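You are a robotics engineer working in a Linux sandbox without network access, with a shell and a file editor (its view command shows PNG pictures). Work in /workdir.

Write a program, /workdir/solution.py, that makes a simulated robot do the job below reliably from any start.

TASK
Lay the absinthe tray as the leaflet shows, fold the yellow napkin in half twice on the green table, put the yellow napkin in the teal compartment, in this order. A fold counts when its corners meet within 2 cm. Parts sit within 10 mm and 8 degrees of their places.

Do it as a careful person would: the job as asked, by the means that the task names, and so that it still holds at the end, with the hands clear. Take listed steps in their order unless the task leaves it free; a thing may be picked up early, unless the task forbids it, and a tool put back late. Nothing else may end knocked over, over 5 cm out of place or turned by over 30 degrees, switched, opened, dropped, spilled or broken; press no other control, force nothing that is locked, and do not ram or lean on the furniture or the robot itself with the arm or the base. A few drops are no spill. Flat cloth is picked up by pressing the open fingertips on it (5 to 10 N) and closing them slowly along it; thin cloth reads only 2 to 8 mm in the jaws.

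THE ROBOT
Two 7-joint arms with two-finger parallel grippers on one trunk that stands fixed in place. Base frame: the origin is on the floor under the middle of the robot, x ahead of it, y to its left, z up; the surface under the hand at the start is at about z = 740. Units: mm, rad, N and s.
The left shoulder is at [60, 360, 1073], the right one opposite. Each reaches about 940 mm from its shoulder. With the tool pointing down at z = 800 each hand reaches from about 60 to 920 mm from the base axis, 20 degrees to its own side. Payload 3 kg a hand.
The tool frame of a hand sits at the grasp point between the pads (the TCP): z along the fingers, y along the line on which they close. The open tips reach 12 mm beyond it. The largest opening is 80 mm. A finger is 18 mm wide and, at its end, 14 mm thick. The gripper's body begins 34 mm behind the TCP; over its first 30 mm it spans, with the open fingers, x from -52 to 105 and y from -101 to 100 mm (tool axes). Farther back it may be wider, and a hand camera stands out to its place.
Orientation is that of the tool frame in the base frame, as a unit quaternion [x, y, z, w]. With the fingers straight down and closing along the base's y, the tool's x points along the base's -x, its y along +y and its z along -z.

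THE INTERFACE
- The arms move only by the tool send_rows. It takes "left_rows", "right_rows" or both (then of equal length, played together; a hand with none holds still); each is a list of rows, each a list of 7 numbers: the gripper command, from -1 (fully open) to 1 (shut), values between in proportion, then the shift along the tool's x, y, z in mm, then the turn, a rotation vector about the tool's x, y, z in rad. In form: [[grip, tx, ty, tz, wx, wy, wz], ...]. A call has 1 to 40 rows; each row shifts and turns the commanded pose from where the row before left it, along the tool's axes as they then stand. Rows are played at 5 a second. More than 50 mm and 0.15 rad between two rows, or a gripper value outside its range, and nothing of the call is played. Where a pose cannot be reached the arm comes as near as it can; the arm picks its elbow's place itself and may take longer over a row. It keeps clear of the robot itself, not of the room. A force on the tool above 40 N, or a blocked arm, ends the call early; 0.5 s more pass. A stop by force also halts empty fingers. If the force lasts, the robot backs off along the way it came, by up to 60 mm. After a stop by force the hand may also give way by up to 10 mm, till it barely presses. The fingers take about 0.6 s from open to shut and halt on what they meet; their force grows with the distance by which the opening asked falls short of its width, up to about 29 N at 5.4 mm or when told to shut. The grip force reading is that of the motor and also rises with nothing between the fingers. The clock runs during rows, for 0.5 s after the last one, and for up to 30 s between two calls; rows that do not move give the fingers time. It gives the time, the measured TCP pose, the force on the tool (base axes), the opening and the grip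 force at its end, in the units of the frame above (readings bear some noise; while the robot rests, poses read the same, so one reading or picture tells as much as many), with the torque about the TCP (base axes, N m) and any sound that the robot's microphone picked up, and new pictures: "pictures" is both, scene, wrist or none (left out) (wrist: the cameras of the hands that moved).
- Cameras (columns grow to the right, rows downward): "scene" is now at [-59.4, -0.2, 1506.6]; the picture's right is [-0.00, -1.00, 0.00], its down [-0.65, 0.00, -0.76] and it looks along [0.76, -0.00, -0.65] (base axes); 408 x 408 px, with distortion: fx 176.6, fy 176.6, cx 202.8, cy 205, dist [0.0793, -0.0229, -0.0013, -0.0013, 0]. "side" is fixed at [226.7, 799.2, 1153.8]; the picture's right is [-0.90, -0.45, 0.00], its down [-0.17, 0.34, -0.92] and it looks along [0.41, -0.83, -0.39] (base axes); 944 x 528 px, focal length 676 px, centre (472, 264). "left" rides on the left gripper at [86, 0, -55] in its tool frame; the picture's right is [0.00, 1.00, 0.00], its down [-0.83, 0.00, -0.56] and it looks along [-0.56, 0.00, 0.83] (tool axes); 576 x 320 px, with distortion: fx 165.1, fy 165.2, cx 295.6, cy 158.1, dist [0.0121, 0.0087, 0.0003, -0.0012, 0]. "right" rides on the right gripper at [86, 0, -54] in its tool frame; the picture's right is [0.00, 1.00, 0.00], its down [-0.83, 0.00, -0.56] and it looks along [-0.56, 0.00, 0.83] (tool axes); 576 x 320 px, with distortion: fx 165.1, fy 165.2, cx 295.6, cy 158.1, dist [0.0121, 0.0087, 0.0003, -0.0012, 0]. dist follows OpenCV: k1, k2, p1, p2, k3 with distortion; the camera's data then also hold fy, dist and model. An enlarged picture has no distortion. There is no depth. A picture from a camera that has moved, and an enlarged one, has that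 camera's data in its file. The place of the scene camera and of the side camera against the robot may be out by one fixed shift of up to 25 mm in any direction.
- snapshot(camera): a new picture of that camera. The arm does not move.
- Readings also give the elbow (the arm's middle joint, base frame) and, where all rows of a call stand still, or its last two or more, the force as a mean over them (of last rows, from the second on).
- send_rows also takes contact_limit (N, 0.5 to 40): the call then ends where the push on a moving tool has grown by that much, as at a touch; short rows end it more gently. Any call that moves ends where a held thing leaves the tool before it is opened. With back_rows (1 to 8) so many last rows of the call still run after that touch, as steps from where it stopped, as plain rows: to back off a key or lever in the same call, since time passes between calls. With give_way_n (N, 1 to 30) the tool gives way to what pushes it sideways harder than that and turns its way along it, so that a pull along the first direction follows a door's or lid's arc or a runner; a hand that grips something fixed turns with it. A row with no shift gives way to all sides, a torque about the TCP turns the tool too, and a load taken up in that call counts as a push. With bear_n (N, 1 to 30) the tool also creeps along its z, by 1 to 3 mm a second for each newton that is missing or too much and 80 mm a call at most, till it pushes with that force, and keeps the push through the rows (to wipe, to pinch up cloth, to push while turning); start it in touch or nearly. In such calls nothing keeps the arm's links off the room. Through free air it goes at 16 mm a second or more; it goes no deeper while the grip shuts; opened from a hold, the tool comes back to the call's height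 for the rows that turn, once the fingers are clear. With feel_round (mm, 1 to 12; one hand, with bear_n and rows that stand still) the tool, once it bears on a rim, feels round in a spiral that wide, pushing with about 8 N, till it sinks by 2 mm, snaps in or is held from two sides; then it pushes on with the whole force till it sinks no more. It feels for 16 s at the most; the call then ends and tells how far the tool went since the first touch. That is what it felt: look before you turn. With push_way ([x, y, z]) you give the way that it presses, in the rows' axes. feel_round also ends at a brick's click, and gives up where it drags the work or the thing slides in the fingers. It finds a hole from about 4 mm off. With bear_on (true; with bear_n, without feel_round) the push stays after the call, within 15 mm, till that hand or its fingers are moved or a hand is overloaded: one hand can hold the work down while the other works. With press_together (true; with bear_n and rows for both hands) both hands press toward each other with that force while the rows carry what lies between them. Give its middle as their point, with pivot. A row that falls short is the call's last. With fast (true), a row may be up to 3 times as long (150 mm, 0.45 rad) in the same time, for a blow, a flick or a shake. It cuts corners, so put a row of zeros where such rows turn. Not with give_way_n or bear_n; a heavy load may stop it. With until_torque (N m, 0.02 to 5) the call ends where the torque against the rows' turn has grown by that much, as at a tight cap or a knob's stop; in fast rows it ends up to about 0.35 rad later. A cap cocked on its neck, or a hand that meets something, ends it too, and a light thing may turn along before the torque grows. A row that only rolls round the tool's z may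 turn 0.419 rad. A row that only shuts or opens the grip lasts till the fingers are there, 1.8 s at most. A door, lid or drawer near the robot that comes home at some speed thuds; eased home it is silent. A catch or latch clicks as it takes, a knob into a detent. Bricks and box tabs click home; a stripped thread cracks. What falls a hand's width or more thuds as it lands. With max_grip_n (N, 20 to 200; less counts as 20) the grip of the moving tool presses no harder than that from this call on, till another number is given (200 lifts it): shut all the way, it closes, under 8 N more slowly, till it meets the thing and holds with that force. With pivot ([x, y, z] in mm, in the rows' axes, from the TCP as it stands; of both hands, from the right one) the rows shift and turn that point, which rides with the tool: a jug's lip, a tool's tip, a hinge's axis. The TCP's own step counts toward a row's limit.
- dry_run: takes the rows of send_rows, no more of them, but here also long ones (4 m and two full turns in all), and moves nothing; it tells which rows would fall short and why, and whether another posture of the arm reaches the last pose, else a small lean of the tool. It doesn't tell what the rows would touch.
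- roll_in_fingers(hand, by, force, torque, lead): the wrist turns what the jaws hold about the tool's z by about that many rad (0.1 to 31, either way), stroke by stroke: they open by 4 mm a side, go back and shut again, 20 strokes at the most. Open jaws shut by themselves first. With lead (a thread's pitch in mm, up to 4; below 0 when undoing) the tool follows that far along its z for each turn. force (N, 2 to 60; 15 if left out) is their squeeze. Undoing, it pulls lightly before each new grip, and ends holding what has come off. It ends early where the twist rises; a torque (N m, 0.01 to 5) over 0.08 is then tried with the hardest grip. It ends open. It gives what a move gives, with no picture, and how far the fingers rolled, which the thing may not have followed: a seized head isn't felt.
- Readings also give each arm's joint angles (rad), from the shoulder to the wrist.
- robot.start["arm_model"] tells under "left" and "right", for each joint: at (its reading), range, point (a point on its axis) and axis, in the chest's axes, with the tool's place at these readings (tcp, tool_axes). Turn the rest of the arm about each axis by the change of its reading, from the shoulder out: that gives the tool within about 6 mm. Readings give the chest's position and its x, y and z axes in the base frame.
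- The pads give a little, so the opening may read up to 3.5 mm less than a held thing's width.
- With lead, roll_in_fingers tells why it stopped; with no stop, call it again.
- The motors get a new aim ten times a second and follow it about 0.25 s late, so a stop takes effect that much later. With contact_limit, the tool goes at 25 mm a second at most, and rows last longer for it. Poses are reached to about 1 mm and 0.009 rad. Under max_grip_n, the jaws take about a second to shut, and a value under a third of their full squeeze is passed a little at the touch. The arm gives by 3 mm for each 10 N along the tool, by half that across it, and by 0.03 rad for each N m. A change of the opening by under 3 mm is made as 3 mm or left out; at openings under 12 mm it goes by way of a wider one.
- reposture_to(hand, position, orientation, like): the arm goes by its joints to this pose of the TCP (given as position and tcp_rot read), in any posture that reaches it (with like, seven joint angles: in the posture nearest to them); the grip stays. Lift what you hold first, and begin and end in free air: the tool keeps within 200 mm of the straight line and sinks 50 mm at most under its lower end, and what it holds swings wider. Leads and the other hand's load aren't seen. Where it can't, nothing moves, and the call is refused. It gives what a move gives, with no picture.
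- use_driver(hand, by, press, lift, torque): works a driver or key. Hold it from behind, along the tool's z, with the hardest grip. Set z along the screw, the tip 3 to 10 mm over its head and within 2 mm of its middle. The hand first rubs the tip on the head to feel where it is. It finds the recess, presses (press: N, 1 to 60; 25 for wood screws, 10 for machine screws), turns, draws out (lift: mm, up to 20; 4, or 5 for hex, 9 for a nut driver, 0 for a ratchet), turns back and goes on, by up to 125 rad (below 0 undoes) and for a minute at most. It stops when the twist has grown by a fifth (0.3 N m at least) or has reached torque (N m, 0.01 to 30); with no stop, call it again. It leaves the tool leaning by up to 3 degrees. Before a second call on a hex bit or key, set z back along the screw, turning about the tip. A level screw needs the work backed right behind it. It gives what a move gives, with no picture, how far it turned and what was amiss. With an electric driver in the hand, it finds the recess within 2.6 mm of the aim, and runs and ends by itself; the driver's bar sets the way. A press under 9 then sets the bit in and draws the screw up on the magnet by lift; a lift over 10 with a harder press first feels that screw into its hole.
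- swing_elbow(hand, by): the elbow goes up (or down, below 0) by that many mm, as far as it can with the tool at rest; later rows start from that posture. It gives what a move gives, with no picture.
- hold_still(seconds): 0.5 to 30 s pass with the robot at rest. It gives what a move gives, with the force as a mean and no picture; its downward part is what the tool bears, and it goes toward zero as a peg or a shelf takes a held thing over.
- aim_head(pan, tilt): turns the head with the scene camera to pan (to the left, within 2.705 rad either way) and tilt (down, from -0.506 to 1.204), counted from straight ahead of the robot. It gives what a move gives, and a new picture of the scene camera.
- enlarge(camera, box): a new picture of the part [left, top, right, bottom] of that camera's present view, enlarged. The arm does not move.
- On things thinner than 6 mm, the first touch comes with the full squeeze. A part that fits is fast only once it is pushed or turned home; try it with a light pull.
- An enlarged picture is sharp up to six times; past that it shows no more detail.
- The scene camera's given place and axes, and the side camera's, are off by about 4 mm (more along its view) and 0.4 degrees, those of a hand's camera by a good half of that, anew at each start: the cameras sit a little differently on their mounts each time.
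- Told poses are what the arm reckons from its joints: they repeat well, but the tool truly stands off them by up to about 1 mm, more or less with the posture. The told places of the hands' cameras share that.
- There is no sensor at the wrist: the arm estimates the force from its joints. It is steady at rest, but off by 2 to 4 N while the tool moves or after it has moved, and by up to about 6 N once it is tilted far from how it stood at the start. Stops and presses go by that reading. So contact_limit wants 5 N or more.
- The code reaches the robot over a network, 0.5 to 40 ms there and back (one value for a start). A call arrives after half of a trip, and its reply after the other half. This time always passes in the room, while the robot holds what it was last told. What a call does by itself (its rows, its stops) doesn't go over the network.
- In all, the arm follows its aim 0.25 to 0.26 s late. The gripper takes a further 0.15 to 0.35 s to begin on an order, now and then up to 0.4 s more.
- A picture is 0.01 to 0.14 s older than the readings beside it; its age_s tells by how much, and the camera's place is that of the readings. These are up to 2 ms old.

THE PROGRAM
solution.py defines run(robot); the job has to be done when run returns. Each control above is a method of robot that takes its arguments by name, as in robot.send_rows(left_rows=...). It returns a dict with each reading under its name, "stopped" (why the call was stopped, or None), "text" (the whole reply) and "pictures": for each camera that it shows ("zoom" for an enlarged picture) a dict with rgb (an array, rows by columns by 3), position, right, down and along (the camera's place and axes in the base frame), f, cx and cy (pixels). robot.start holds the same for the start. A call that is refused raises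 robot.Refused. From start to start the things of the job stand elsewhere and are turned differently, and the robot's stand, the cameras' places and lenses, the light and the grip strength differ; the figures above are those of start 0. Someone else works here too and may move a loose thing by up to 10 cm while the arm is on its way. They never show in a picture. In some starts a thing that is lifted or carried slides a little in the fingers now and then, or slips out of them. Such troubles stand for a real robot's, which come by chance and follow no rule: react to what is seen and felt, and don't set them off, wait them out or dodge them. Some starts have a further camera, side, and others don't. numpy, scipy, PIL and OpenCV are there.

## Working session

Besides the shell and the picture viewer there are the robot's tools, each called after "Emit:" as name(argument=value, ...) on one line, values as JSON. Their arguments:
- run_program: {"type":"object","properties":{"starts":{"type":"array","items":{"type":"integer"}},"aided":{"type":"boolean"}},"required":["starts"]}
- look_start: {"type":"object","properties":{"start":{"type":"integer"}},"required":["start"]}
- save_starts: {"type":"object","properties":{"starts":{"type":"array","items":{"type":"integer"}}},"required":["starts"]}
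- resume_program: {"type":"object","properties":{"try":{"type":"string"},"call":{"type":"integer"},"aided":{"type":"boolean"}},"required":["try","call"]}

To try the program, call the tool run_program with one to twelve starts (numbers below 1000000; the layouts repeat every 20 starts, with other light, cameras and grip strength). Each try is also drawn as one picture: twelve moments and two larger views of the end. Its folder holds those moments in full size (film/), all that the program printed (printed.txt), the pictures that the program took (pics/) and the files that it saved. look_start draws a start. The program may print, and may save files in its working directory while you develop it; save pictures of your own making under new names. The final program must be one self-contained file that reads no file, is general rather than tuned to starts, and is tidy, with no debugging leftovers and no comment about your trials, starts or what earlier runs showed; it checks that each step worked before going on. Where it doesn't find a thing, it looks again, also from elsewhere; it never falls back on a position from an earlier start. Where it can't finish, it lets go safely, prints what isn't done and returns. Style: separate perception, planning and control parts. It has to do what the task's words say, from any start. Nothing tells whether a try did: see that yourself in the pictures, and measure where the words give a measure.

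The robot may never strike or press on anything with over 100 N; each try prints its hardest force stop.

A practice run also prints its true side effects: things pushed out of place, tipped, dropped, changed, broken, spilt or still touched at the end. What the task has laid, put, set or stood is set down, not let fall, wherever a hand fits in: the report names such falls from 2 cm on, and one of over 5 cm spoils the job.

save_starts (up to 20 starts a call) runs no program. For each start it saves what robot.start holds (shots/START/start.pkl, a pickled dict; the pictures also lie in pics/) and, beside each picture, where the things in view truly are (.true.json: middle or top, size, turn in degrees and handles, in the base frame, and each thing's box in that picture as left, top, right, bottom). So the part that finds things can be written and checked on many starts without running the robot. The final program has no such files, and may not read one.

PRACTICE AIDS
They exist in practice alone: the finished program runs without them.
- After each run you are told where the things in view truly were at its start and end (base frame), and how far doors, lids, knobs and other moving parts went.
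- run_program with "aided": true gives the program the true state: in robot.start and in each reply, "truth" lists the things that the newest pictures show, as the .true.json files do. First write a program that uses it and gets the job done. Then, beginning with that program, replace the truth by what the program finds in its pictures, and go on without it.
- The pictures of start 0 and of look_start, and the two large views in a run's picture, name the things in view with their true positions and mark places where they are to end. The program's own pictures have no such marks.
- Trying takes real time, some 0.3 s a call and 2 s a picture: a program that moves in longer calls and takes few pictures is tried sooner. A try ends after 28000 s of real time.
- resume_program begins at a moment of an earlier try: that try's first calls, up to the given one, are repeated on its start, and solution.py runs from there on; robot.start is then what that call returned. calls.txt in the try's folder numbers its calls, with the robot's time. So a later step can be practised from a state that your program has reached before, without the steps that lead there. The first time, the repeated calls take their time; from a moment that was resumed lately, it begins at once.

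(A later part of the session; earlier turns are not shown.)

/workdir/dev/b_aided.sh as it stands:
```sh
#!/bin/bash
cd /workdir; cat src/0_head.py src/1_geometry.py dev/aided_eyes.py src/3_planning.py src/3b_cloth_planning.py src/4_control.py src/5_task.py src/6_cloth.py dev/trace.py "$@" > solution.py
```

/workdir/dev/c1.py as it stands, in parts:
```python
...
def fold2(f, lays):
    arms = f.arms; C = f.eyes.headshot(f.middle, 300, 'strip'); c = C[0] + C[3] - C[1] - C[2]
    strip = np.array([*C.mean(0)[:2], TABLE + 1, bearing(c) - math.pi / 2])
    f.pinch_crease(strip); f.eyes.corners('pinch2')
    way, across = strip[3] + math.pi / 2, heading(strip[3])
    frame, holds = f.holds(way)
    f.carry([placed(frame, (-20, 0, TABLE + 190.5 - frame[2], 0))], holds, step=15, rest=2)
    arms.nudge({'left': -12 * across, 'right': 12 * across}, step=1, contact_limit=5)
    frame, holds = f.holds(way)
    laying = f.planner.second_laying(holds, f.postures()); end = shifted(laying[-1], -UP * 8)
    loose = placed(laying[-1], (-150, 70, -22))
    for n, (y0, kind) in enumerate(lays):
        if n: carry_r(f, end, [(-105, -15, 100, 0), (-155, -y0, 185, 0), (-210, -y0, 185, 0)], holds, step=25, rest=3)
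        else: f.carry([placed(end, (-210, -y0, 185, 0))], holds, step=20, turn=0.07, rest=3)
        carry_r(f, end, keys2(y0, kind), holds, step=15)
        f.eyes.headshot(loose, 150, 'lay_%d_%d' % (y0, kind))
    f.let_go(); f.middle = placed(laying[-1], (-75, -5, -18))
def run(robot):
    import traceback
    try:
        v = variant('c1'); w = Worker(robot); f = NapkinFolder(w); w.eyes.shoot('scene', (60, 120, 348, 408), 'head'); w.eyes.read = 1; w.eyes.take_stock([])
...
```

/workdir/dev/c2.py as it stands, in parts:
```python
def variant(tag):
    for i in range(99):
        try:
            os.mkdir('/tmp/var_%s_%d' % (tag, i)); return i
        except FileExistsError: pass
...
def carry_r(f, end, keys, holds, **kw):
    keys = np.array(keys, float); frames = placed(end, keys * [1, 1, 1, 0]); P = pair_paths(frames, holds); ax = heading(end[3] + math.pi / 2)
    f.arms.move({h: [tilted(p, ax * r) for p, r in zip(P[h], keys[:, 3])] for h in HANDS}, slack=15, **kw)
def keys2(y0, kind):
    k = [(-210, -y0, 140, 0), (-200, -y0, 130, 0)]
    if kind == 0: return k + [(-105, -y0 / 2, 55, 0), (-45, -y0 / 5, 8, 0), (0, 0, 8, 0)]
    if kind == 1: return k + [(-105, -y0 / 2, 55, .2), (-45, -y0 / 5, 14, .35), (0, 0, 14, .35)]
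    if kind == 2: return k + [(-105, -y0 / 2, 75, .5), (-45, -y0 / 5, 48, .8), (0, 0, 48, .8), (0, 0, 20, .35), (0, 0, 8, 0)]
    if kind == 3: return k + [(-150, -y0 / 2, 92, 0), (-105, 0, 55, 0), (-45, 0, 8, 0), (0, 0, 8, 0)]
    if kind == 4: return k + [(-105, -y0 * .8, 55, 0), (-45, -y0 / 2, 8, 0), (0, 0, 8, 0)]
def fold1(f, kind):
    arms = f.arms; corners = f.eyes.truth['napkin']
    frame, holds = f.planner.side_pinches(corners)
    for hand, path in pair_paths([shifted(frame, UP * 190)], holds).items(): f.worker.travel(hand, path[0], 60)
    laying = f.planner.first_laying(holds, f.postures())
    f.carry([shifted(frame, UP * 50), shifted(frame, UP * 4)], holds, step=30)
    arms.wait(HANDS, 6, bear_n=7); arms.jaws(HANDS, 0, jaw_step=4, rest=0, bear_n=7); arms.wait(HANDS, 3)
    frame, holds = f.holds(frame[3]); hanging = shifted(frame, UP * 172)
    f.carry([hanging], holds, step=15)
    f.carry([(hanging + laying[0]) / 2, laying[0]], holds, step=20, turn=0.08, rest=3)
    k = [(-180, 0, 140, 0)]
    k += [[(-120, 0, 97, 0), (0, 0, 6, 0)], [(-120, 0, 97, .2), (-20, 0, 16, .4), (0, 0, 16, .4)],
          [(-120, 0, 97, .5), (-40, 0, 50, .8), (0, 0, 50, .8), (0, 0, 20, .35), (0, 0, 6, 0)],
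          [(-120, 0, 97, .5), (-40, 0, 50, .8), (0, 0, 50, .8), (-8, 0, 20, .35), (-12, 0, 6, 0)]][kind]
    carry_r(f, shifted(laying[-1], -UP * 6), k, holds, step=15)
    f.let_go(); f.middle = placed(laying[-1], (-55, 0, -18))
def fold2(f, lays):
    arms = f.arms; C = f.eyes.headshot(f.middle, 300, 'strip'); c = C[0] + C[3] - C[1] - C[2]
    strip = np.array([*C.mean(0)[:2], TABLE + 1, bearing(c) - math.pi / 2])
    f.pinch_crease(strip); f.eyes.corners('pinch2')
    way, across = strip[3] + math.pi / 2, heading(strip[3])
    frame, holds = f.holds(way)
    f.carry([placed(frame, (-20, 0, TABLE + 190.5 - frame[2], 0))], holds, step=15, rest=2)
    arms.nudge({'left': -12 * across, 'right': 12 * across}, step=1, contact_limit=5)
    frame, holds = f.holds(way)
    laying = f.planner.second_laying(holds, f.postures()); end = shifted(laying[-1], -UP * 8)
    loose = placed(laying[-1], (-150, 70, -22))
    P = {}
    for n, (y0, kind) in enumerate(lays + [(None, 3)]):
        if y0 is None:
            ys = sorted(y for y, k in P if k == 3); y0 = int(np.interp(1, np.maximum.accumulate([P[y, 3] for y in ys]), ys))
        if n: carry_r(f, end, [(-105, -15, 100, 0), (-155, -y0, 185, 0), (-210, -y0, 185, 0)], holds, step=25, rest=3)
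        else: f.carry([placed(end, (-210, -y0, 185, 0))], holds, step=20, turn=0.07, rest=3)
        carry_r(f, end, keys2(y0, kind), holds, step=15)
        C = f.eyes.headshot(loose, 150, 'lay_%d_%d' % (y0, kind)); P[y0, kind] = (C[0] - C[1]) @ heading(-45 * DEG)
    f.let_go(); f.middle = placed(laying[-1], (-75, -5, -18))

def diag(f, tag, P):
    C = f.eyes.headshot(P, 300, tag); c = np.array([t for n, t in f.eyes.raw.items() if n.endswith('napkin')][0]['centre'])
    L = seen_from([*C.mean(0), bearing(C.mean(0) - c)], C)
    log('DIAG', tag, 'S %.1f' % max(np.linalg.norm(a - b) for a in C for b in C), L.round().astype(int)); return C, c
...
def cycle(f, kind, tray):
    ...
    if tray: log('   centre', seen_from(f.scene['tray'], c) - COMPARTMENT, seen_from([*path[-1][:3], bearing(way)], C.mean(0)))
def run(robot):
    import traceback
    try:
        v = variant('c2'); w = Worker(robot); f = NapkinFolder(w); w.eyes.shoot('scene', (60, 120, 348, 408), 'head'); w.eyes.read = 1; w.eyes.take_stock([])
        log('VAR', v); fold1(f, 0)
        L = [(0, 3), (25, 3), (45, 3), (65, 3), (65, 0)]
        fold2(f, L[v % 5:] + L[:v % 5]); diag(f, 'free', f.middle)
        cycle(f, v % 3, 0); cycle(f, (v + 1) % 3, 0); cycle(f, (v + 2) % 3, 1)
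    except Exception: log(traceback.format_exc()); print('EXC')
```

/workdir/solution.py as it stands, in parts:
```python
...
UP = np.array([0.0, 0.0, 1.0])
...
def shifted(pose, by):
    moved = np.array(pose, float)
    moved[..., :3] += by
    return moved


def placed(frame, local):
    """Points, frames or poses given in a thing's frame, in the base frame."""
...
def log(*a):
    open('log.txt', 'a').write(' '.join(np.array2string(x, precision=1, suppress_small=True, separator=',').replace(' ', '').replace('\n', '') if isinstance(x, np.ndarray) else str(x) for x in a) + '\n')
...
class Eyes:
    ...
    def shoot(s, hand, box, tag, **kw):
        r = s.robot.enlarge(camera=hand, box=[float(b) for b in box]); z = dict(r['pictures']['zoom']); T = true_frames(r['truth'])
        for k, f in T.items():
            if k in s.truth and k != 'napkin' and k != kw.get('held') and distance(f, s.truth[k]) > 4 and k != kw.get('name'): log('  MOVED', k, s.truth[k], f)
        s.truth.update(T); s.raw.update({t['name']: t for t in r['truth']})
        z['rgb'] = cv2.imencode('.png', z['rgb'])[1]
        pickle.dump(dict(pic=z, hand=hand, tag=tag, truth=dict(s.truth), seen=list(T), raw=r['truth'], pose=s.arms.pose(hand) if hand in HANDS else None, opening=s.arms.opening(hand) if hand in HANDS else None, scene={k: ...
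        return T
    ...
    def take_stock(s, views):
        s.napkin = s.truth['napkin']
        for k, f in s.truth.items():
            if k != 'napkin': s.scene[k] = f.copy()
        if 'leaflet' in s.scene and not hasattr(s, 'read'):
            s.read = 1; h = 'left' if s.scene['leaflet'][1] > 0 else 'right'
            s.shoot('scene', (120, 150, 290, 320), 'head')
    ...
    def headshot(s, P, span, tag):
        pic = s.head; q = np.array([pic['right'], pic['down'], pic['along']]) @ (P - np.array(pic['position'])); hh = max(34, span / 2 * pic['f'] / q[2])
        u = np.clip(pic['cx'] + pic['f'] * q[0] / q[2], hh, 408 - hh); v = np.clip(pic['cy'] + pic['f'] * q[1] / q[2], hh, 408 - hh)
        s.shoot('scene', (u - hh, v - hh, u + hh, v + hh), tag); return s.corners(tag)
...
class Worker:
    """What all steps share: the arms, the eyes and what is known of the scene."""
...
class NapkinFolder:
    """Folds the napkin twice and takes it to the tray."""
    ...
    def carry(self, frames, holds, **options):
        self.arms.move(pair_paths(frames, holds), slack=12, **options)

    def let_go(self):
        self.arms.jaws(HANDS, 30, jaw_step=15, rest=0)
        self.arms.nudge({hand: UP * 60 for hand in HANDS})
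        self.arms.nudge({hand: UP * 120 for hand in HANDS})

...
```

Emit:
run_program(starts=[304,324,344,319,339,359], aided=true)

```text
start 304: the program ran to its end; ended at 104 s after 44 calls; force stops 0; side effects: none; picture: runs/063_start304/film.png
truly, at the start (base frame, mm): walnut serving tray middle [656.0, -367.0, 751.0], turned -104.0 degrees; corked water carafe middle [804.0, 340.0, 794.0], turned -155.0 degrees; green-rimmed saucer middle [481.0, 226.0, 749.0], turned 16.0 degrees; absinthe glass middle [694.0, 286.0, 803.0], turned -21.0 degrees; slotted spoon middle [551.0, 387.0, 760.0], turned 178.0 degrees; sugar cube middle [593.0, 309.0, 748.0], turned 170.0 degrees; yellow napkin middle [616.0, 4.0, 740.0], its own corners [[453.0, 154.0, 741.0], [466.0, -148.0, 741.0], [770.0, -140.0, 741.0], [756.0, 162.0, 741.0]], 100% lying open; green table top [770.0, 0.0, 740.0], turned -90.0 degrees; teal compartment top [592.0, -351.0, 746.0], turned -104.0 degrees; leaflet middle [883.0, 65.0, 873.0], turned -88.0 degrees; spoon rest middle [570.0, 386.0, 749.0], turned -92.0 degrees
truly, at the end (base frame, mm): walnut serving tray middle [656.0, -367.0, 751.0], turned -104.0 degrees; corked water carafe middle [804.0, 340.0, 794.0], turned -155.0 degrees; green-rimmed saucer middle [481.0, 226.0, 749.0], turned 16.0 degrees; absinthe glass middle [694.0, 286.0, 803.0], turned -21.0 degrees; slotted spoon middle [551.0, 387.0, 760.0], turned 178.0 degrees; sugar cube middle [593.0, 309.0, 748.0], turned 170.0 degrees; yellow napkin middle [683.0, -24.0, 741.0], its own corners [[602.0, 129.0, 741.0], [619.0, -173.0, 742.0], [621.0, -176.0, 741.0], [613.0, 124.0, 741.0]], 53% lying open; green table top [770.0,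 0.0, 740.0], turned -90.0 degrees; teal compartment top [592.0, -351.0, 746.0], turned -104.0 degrees; leaflet middle [898.0, 67.0, 873.0], turned -87.0 degrees; spoon rest middle [570.0, 386.0, 749.0], turned -92.0 degrees

start 324: the program ran to its end; ended at 98 s after 45 calls; force stops 0; side effects: none; picture: runs/063_start324/film.png
truly, at the start (base frame, mm): walnut serving tray middle [656.0, -367.0, 751.0], turned -104.0 degrees; corked water carafe middle [804.0, 340.0, 794.0], turned -155.0 degrees; green-rimmed saucer middle [481.0, 226.0, 749.0], turned 16.0 degrees; absinthe glass middle [694.0, 286.0, 803.0], turned -21.0 degrees; slotted spoon middle [551.0, 387.0, 760.0], turned 178.0 degrees; sugar cube middle [593.0, 308.0, 748.0], turned 170.0 degrees; yellow napkin middle [616.0, 4.0, 740.0], its own corners [[453.0, 154.0, 741.0], [466.0, -148.0, 741.0], [770.0, -141.0, 741.0], [756.0, 162.0, 741.0]], 100% lying open; green table top [770.0, 0.0, 740.0], turned -90.0 degrees; teal compartment top [591.0, -351.0, 746.0], turned -104.0 degrees; leaflet middle [883.0, 65.0, 873.0], turned -88.0 degrees; spoon rest middle [570.0, 386.0, 749.0], turned -92.0 degrees
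truly, at the end (base frame, mm): walnut serving tray middle [656.0, -367.0, 751.0], turned -104.0 degrees; corked water carafe middle [804.0, 340.0, 794.0], turned -155.0 degrees; green-rimmed saucer middle [481.0, 226.0, 749.0], turned 16.0 degrees; absinthe glass middle [694.0, 286.0, 803.0], turned -21.0 degrees; slotted spoon middle [551.0, 387.0, 760.0], turned 178.0 degrees; sugar cube middle [593.0, 308.0, 748.0], turned 170.0 degrees; yellow napkin middle [683.0, -26.0, 741.0], its own corners [[605.0, 128.0, 741.0], [620.0, -174.0, 742.0], [620.0, -179.0, 741.0], [611.0, 123.0, 741.0]], 54% lying open; green table top [770.0, 0.0, 740.0], turned -90.0 degrees; teal compartment top [591.0, -351.0, 746.0], turned -104.0 degrees; leaflet middle [899.0, 66.0, 873.0], turned -87.0 degrees; spoon rest middle [570.0, 386.0, 749.0], turned -92.0 degrees

start 344: the program ran to its end; ended at 100 s after 44 calls; force stops 0; side effects: none; picture: runs/063_start344/film.png
truly, at the start (base frame, mm): walnut serving tray middle [656.0, -367.0, 751.0], turned -104.0 degrees; corked water carafe middle [804.0, 340.0, 794.0], turned -155.0 degrees; green-rimmed saucer middle [481.0, 226.0, 749.0], turned 16.0 degrees; absinthe glass middle [694.0, 286.0, 803.0], turned -21.0 degrees; slotted spoon middle [551.0, 387.0, 760.0], turned 178.0 degrees; sugar cube middle [593.0, 308.0, 748.0], turned 170.0 degrees; yellow napkin middle [616.0, 4.0, 740.0], its own corners [[453.0, 154.0, 741.0], [466.0, -148.0, 741.0], [770.0, -141.0, 741.0], [756.0, 162.0, 741.0]], 100% lying open; green table top [770.0, 0.0, 740.0], turned -90.0 degrees; teal compartment top [591.0, -351.0, 746.0], turned -104.0 degrees; leaflet middle [883.0, 65.0, 873.0], turned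 -88.0 degrees; spoon rest middle [570.0, 386.0, 749.0], turned -92.0 degrees
truly, at the end (base frame, mm): walnut serving tray middle [656.0, -367.0, 751.0], turned -104.0 degrees; corked water carafe middle [804.0, 340.0, 794.0], turned -155.0 degrees; green-rimmed saucer middle [481.0, 226.0, 749.0], turned 16.0 degrees; absinthe glass middle [694.0, 286.0, 803.0], turned -21.0 degrees; slotted spoon middle [551.0, 387.0, 760.0], turned 178.0 degrees; sugar cube middle [593.0, 308.0, 748.0], turned 170.0 degrees; yellow napkin middle [690.0, -32.0, 742.0], its own corners [[605.0, 119.0, 741.0], [629.0, -182.0, 741.0], [636.0, -187.0, 741.0], [614.0, 112.0, 741.0]], 53% lying open; green table top [770.0, 0.0, 740.0], turned -90.0 degrees; teal compartment top [591.0, -351.0, 746.0], turned -104.0 degrees; leaflet middle [899.0, 66.0, 873.0], turned -87.0 degrees; spoon rest middle [570.0, 386.0, 749.0], turned -92.0 degrees

start 319: the program ran to its end; ended at 103 s after 44 calls; force stops 0; side effects: none; picture: runs/063_start319/film.png
truly, at the start (base frame, mm): walnut serving tray middle [637.0, -381.0, 751.0], turned -22.0 degrees; corked water carafe middle [810.0, 212.0, 794.0], turned 175.0 degrees; green-rimmed saucer middle [526.0, 243.0, 749.0], turned -25.0 degrees; absinthe glass middle [634.0, 485.0, 803.0], turned 75.0 degrees; slotted spoon middle [543.0, 376.0, 760.0], turned 177.0 degrees; sugar cube middle [776.0, 412.0, 748.0], turned 60.0 degrees; yellow napkin middle [616.0, 4.0, 740.0], its own corners [[453.0, 154.0, 741.0], [466.0, -148.0, 741.0], [770.0, -141.0, 741.0], [756.0, 162.0, 741.0]], 100% lying open; green table top [770.0, 0.0, 740.0], turned -90.0 degrees; teal compartment top [612.0, -442.0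, 746.0], turned -22.0 degrees; spoon rest middle [562.0, 375.0, 749.0], turned -93.0 degrees
truly, at the end (base frame, mm): walnut serving tray middle [637.0, -381.0, 751.0], turned -22.0 degrees; corked water carafe middle [810.0, 212.0, 794.0], turned 175.0 degrees; green-rimmed saucer middle [526.0, 243.0, 749.0], turned -25.0 degrees; absinthe glass middle [634.0, 485.0, 803.0], turned 75.0 degrees; slotted spoon middle [543.0, 376.0, 760.0], turned 177.0 degrees; sugar cube middle [776.0, 412.0, 748.0], turned 60.0 degrees; yellow napkin middle [686.0, -24.0, 742.0], its own corners [[603.0, 129.0, 741.0], [618.0, -170.0, 741.0], [622.0, -172.0, 741.0], [619.0, 125.0, 741.0]], 52% lying open; green table top [770.0, 0.0, 740.0], turned -90.0 degrees; teal compartment top [612.0, -442.0, 746.0], turned -22.0 degrees; leaflet middle [983.0, -56.0, 873.0], turned -81.0 degrees; spoon rest middle [562.0, 375.0, 749.0], turned -93.0 degrees

start 339: the program ran to its end; ended at 108 s after 44 calls; force stops 0; side effects: none; picture: runs/063_start339/film.png
truly, at the start (base frame, mm): walnut serving tray middle [637.0, -380.0, 751.0], turned -22.0 degrees; corked water carafe middle [810.0, 212.0, 794.0], turned 175.0 degrees; green-rimmed saucer middle [526.0, 243.0, 749.0], turned -25.0 degrees; absinthe glass middle [634.0, 485.0, 803.0], turned 75.0 degrees; slotted spoon middle [543.0, 376.0, 760.0], turned 177.0 degrees; sugar cube middle [776.0, 413.0, 748.0], turned 60.0 degrees; yellow napkin middle [616.0, 4.0, 740.0], its own corners [[453.0, 154.0, 741.0], [466.0, -148.0, 741.0], [770.0, -140.0, 741.0], [756.0, 162.0, 741.0]], 100% lying open; green table top [770.0, 0.0, 740.0], turned -90.0 degrees; teal compartment top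 [612.0, -442.0, 746.0], turned -22.0 degrees; spoon rest middle [562.0, 375.0, 749.0], turned -93.0 degrees
truly, at the end (base frame, mm): walnut serving tray middle [637.0, -380.0, 751.0], turned -22.0 degrees; corked water carafe middle [810.0, 212.0, 794.0], turned 175.0 degrees; green-rimmed saucer middle [526.0, 243.0, 749.0], turned -25.0 degrees; absinthe glass middle [634.0, 485.0, 803.0], turned 75.0 degrees; slotted spoon middle [543.0, 376.0, 760.0], turned 177.0 degrees; sugar cube middle [776.0, 413.0, 748.0], turned 60.0 degrees; yellow napkin middle [681.0, -24.0, 742.0], its own corners [[603.0, 130.0, 742.0], [618.0, -170.0, 742.0], [619.0, -170.0, 741.0], [609.0, 123.0, 741.0]], 55% lying open; green table top [770.0, 0.0, 740.0], turned -90.0 degrees; teal compartment top [612.0, -442.0, 746.0], turned -22.0 degrees; leaflet middle [983.0, -55.0, 873.0], turned -81.0 degrees; spoon rest middle [562.0, 375.0, 749.0], turned -93.0 degrees

start 359: the program ran to its end; ended at 112 s after 44 calls; force stops 0; side effects: none; picture: runs/063_start359/film.png
truly, at the start (base frame, mm): walnut serving tray middle [637.0, -381.0, 751.0], turned -22.0 degrees; corked water carafe middle [810.0, 212.0, 794.0], turned 175.0 degrees; green-rimmed saucer middle [526.0, 243.0, 749.0], turned -25.0 degrees; absinthe glass middle [634.0, 485.0, 803.0], turned 75.0 degrees; slotted spoon middle [543.0, 376.0, 760.0], turned 177.0 degrees; sugar cube middle [776.0, 412.0, 748.0], turned 60.0 degrees; yellow napkin middle [616.0, 4.0, 740.0], its own corners [[453.0, 154.0, 741.0], [466.0, -148.0, 741.0], [770.0, -141.0, 741.0], [756.0, 162.0, 741.0]], 100% lying open; green table top [770.0, 0.0, 740.0], turned -90.0 degrees; teal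 compartment top [612.0, -442.0, 746.0], turned -22.0 degrees; spoon rest middle [562.0, 375.0, 749.0], turned -93.0 degrees
truly, at the end (base frame, mm): walnut serving tray middle [637.0, -381.0, 751.0], turned -22.0 degrees; corked water carafe middle [810.0, 212.0, 794.0], turned 175.0 degrees; green-rimmed saucer middle [526.0, 243.0, 749.0], turned -25.0 degrees; absinthe glass middle [634.0, 485.0, 803.0], turned 75.0 degrees; slotted spoon middle [543.0, 376.0, 760.0], turned 177.0 degrees; sugar cube middle [776.0, 412.0, 748.0], turned 60.0 degrees; yellow napkin middle [690.0, -28.0, 742.0], its own corners [[607.0, 121.0, 742.0], [636.0, -178.0, 742.0], [636.0, -178.0, 741.0], [609.0, 116.0, 741.0]], 52% lying open; green table top [770.0, 0.0, 740.0], turned -90.0 degrees; teal compartment top [612.0, -442.0, 746.0], turned -22.0 degrees; leaflet middle [983.0, -56.0, 873.0], turned -81.0 degrees; spoon rest middle [562.0, 375.0, 749.0], turned -93.0 degrees
```

```bash
cd /workdir; grep -h "HANG\|Trouble" runs/063*/log.txt; grep -h "^F1" runs/063*/log.txt | sort -s -k2,2
```

```text
HANG [[-0.5,153.1,-0.5],[-1.4,-149.,-1.5],[-0.5,-152.,-1.5],[2.4,148.,3.5]]
HANG [[3.5,152.7,-0.8],[-4.9,-149.2,-0.8],[-4.,-152.2,-1.8],[5.4,148.7,3.2]]
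HANG [[-1.2,153.1,-0.8],[-0.7,-149.,-1.8],[0.2,-153.1,-1.8],[1.7,149.,4.2]]
HANG [[0.5,153.5,-1.2],[-2.4,-149.5,-0.2],[-1.5,-152.5,-2.2],[3.4,148.5,3.8]]
HANG [[-2.7,152.9,-1.],[-0.2,-149.3,-1.],[0.7,-152.3,-2.],[2.2,148.7,4.]]
HANG [[0.8,153.3,-0.5],[-2.7,-149.7,-1.5],[-1.8,-152.8,-2.5],[3.7,149.2,4.5]]
F1 back a -9.9 b -1.9 c 5.3 3.1 len 123
F1 back a -11.9 b -10.9 c 5.3 3.3 len 124
F1 back a -7.8 b -3.9 c 6.2 4.1 len 125
F1 back a -6.9 b 2.0 c 2.2 -1.0 len 117
F1 base a -9.9 b -1.0 c 5.2 2.0 len 127
F1 base a -10.8 b -3.9 c 6.3 6.1 len 127
F1 base a -9.9 b -1.9 c 3.2 3.0 len 127
F1 base a -1.9 b -1.0 c 5.0 1.0 len 117
F1 drag0 a -10.9 b -3.0 c 4.3 1.1 len 127
F1 drag0 a -8.9 b 0.0 c 4.2 2.0 len 125
F1 drag0 a -12.8 b -3.9 c 6.3 5.1 len 126
F1 drag0 a -8.9 b -2.9 c 4.2 3.1 len 128
F1 drag100 a -7.9 b 0.0 c 5.2 1.0 len 126
F1 drag100 a -12.8 b -2.9 c 6.3 5.1 len 126
F1 drag100 a -8.9 b -2.9 c 3.2 4.1 len 128
F1 drag100 a -1.9 b 0.0 c 5.0 0.0 len 117
F1 dragm a -23.9 b -5.9 c 2.6 2.2 len 116
F1 dragm a -15.9 b -4.0 c 4.4 1.1 len 121
F1 dragm a -17.9 b -3.9 c 5.4 3.1 len 121
F1 dragm a -12.9 b -5.9 c 5.3 2.1 len 126
F1 fast a -5.8 b 1.1 c 6.2 3.0 len 126
F1 fast a -5.8 b 1.1 c 6.1 5.0 len 124
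F1 fast a -4.8 b -8.8 c 8.1 6.2 len 126
F1 fast a -5.9 b 0.0 c 5.1 2.0 len 126
F1 free a -10.9 b -1.9
F1 free a -15.9 b -3.9
F1 free a -5.9 b 0.1
F1 free a -5.8 b -1.0
F1 free a -8.8 b -6.9
F1 free a -1.9 b 0.0
F1 high a -10.8 b -15.9 c 8.3 5.4 len 109
F1 high a -18.8 b -9.8 c 7.5 7.2 len 115
F1 high a -7.9 b -5.9 c 5.2 4.2 len 113
F1 high a -11.9 b -2.9 c 5.3 3.1 len 123
F1 pump a -13.9 b -0.9 c 2.4 3.0 len 119
F1 pump a -10.9 b -0.9 c 2.3 3.0 len 120
F1 pump a -7.8 b -5.9 c 6.2 5.1 len 117
F1 pump a -11.9 b 1.0 c 2.3 2.0 len 115
F1 skim a -4.8 b 1.1 c 6.1 4.0 len 125
F1 skim a -3.8 b -3.9 c 7.1 5.1 len 126
F1 skim a -5.9 b 1.1 c 5.1 3.0 len 126
F1 skim a -7.9 b -0.9 c 3.2 3.0 len 128
F1 slack a -7.9 b 1.1 c 5.2 2.0 len 124
F1 slack a -7.8 b -3.9 c 6.2 3.1 len 128
F1 slack a -4.8 b 1.1 c 6.1 3.0 len 126
F1 slack a -6.9 b 5.9 c 3.2 -2.1 len 117
F1 steep a -17.9 b -8.9 c 4.4 3.2 len 50
F1 steep a -62.0 b 0.1 c -0.5 6.0 len 94
F1 steep a -39.8 b -8.7 c 9.1 11.2 len 65
F1 steep a -13.9 b -5.9 c 4.3 2.1 len 53
F1 wig a -9.9 b -3.0 c 5.2 1.1 len 126
F1 wig a -8.8 b -3.9 c 7.2 6.1 len 127
F1 wig a -5.8 b 0.0 c 7.2 0.0 len 125
F1 wig a -0.9 b -1.0 c 6.0 -1.0 len 116
```

```bash
cd /workdir; python3 - <<'E'
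s=open('dev/c2.py').read()
s=s.replace("""    carry_r(f, shifted(laying[-1], -UP * 6), k, holds, step=15)
""","""    end = shifted(laying[-1], -UP * 6)
    if kind == 0: carry_r(f, end, [(-180,0,150,0),(-120,0,97,0),(0,0,6,0)], holds, step=48)
    else: carry_r(f, end, [(-250,0,172,0)], holds, step=15, rest=3); carry_r(f, end, [(-250,0,152,0),(-170,0,122,0),(-100,0,80,0),(0,0,6,0)], holds, step=30)
""")
a=s.index("    P = {}\n"); b=s.index("    f.let_go(); f.middle = placed(laying[-1], (-75")
s=s[:a]+"""    for n, (y0, kind) in enumerate(lays):
        k, step = dict(skim=([(-280,-y0,185,0),(-280,-y0,152,0),(-190,-.55*y0,125,0),(-105,-.1*y0,78,0),(-20,0,8,0),(0,0,8,0)], 30),
                       fast=([(-210,-y0,185,0),(-210,-y0,152,0),(-150,-y0/2,97,0),(-105,0,60,0),(-30,0,8,0),(0,0,8,0)], 45),
                       slow=([(-210,-y0,185,0)] + keys2(y0, 3), 15))[kind]
        if n: carry_r(f, end, [(-105, -15, 100, 0), (-155, -y0, 185, 0), k[0]], holds, step=25, rest=3)
        else: f.carry([placed(end, k[0])], holds, step=20, turn=0.07, rest=3)
        carry_r(f, end, k[1:], holds, step=step)
        C = f.eyes.headshot(loose, 150, 'lay_%d_%s' % (y0, kind))
"""+s[b:]
s=s[:s.index('def run(robot)')]+'''def run(robot):
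    import traceback
    try:
        v = variant('c4'); w = Worker(robot); f = NapkinFolder(w); w.eyes.shoot('scene', (60, 120, 348, 408), 'head'); w.eyes.read = 1; w.eyes.take_stock([])
        log('VAR', v); fold1(f, v // 6)
        L = [(0, 'skim'), (35, 'fast'), (70, 'skim'), (0, 'fast'), (35, 'skim'), (30, 'slow')]
        fold2(f, L[v % 6:] + L[:v % 6]); diag(f, 'free', f.middle)
        cycle(f, 2, 1)
    except Exception: log(traceback.format_exc()); print('EXC')
'''
open('dev/c4.py','w').write(s)
E
bash dev/b_aided.sh dev/c4.py; python3 -c "import ast;ast.parse(open('solution.py').read())"
```

```text
(no output)
```

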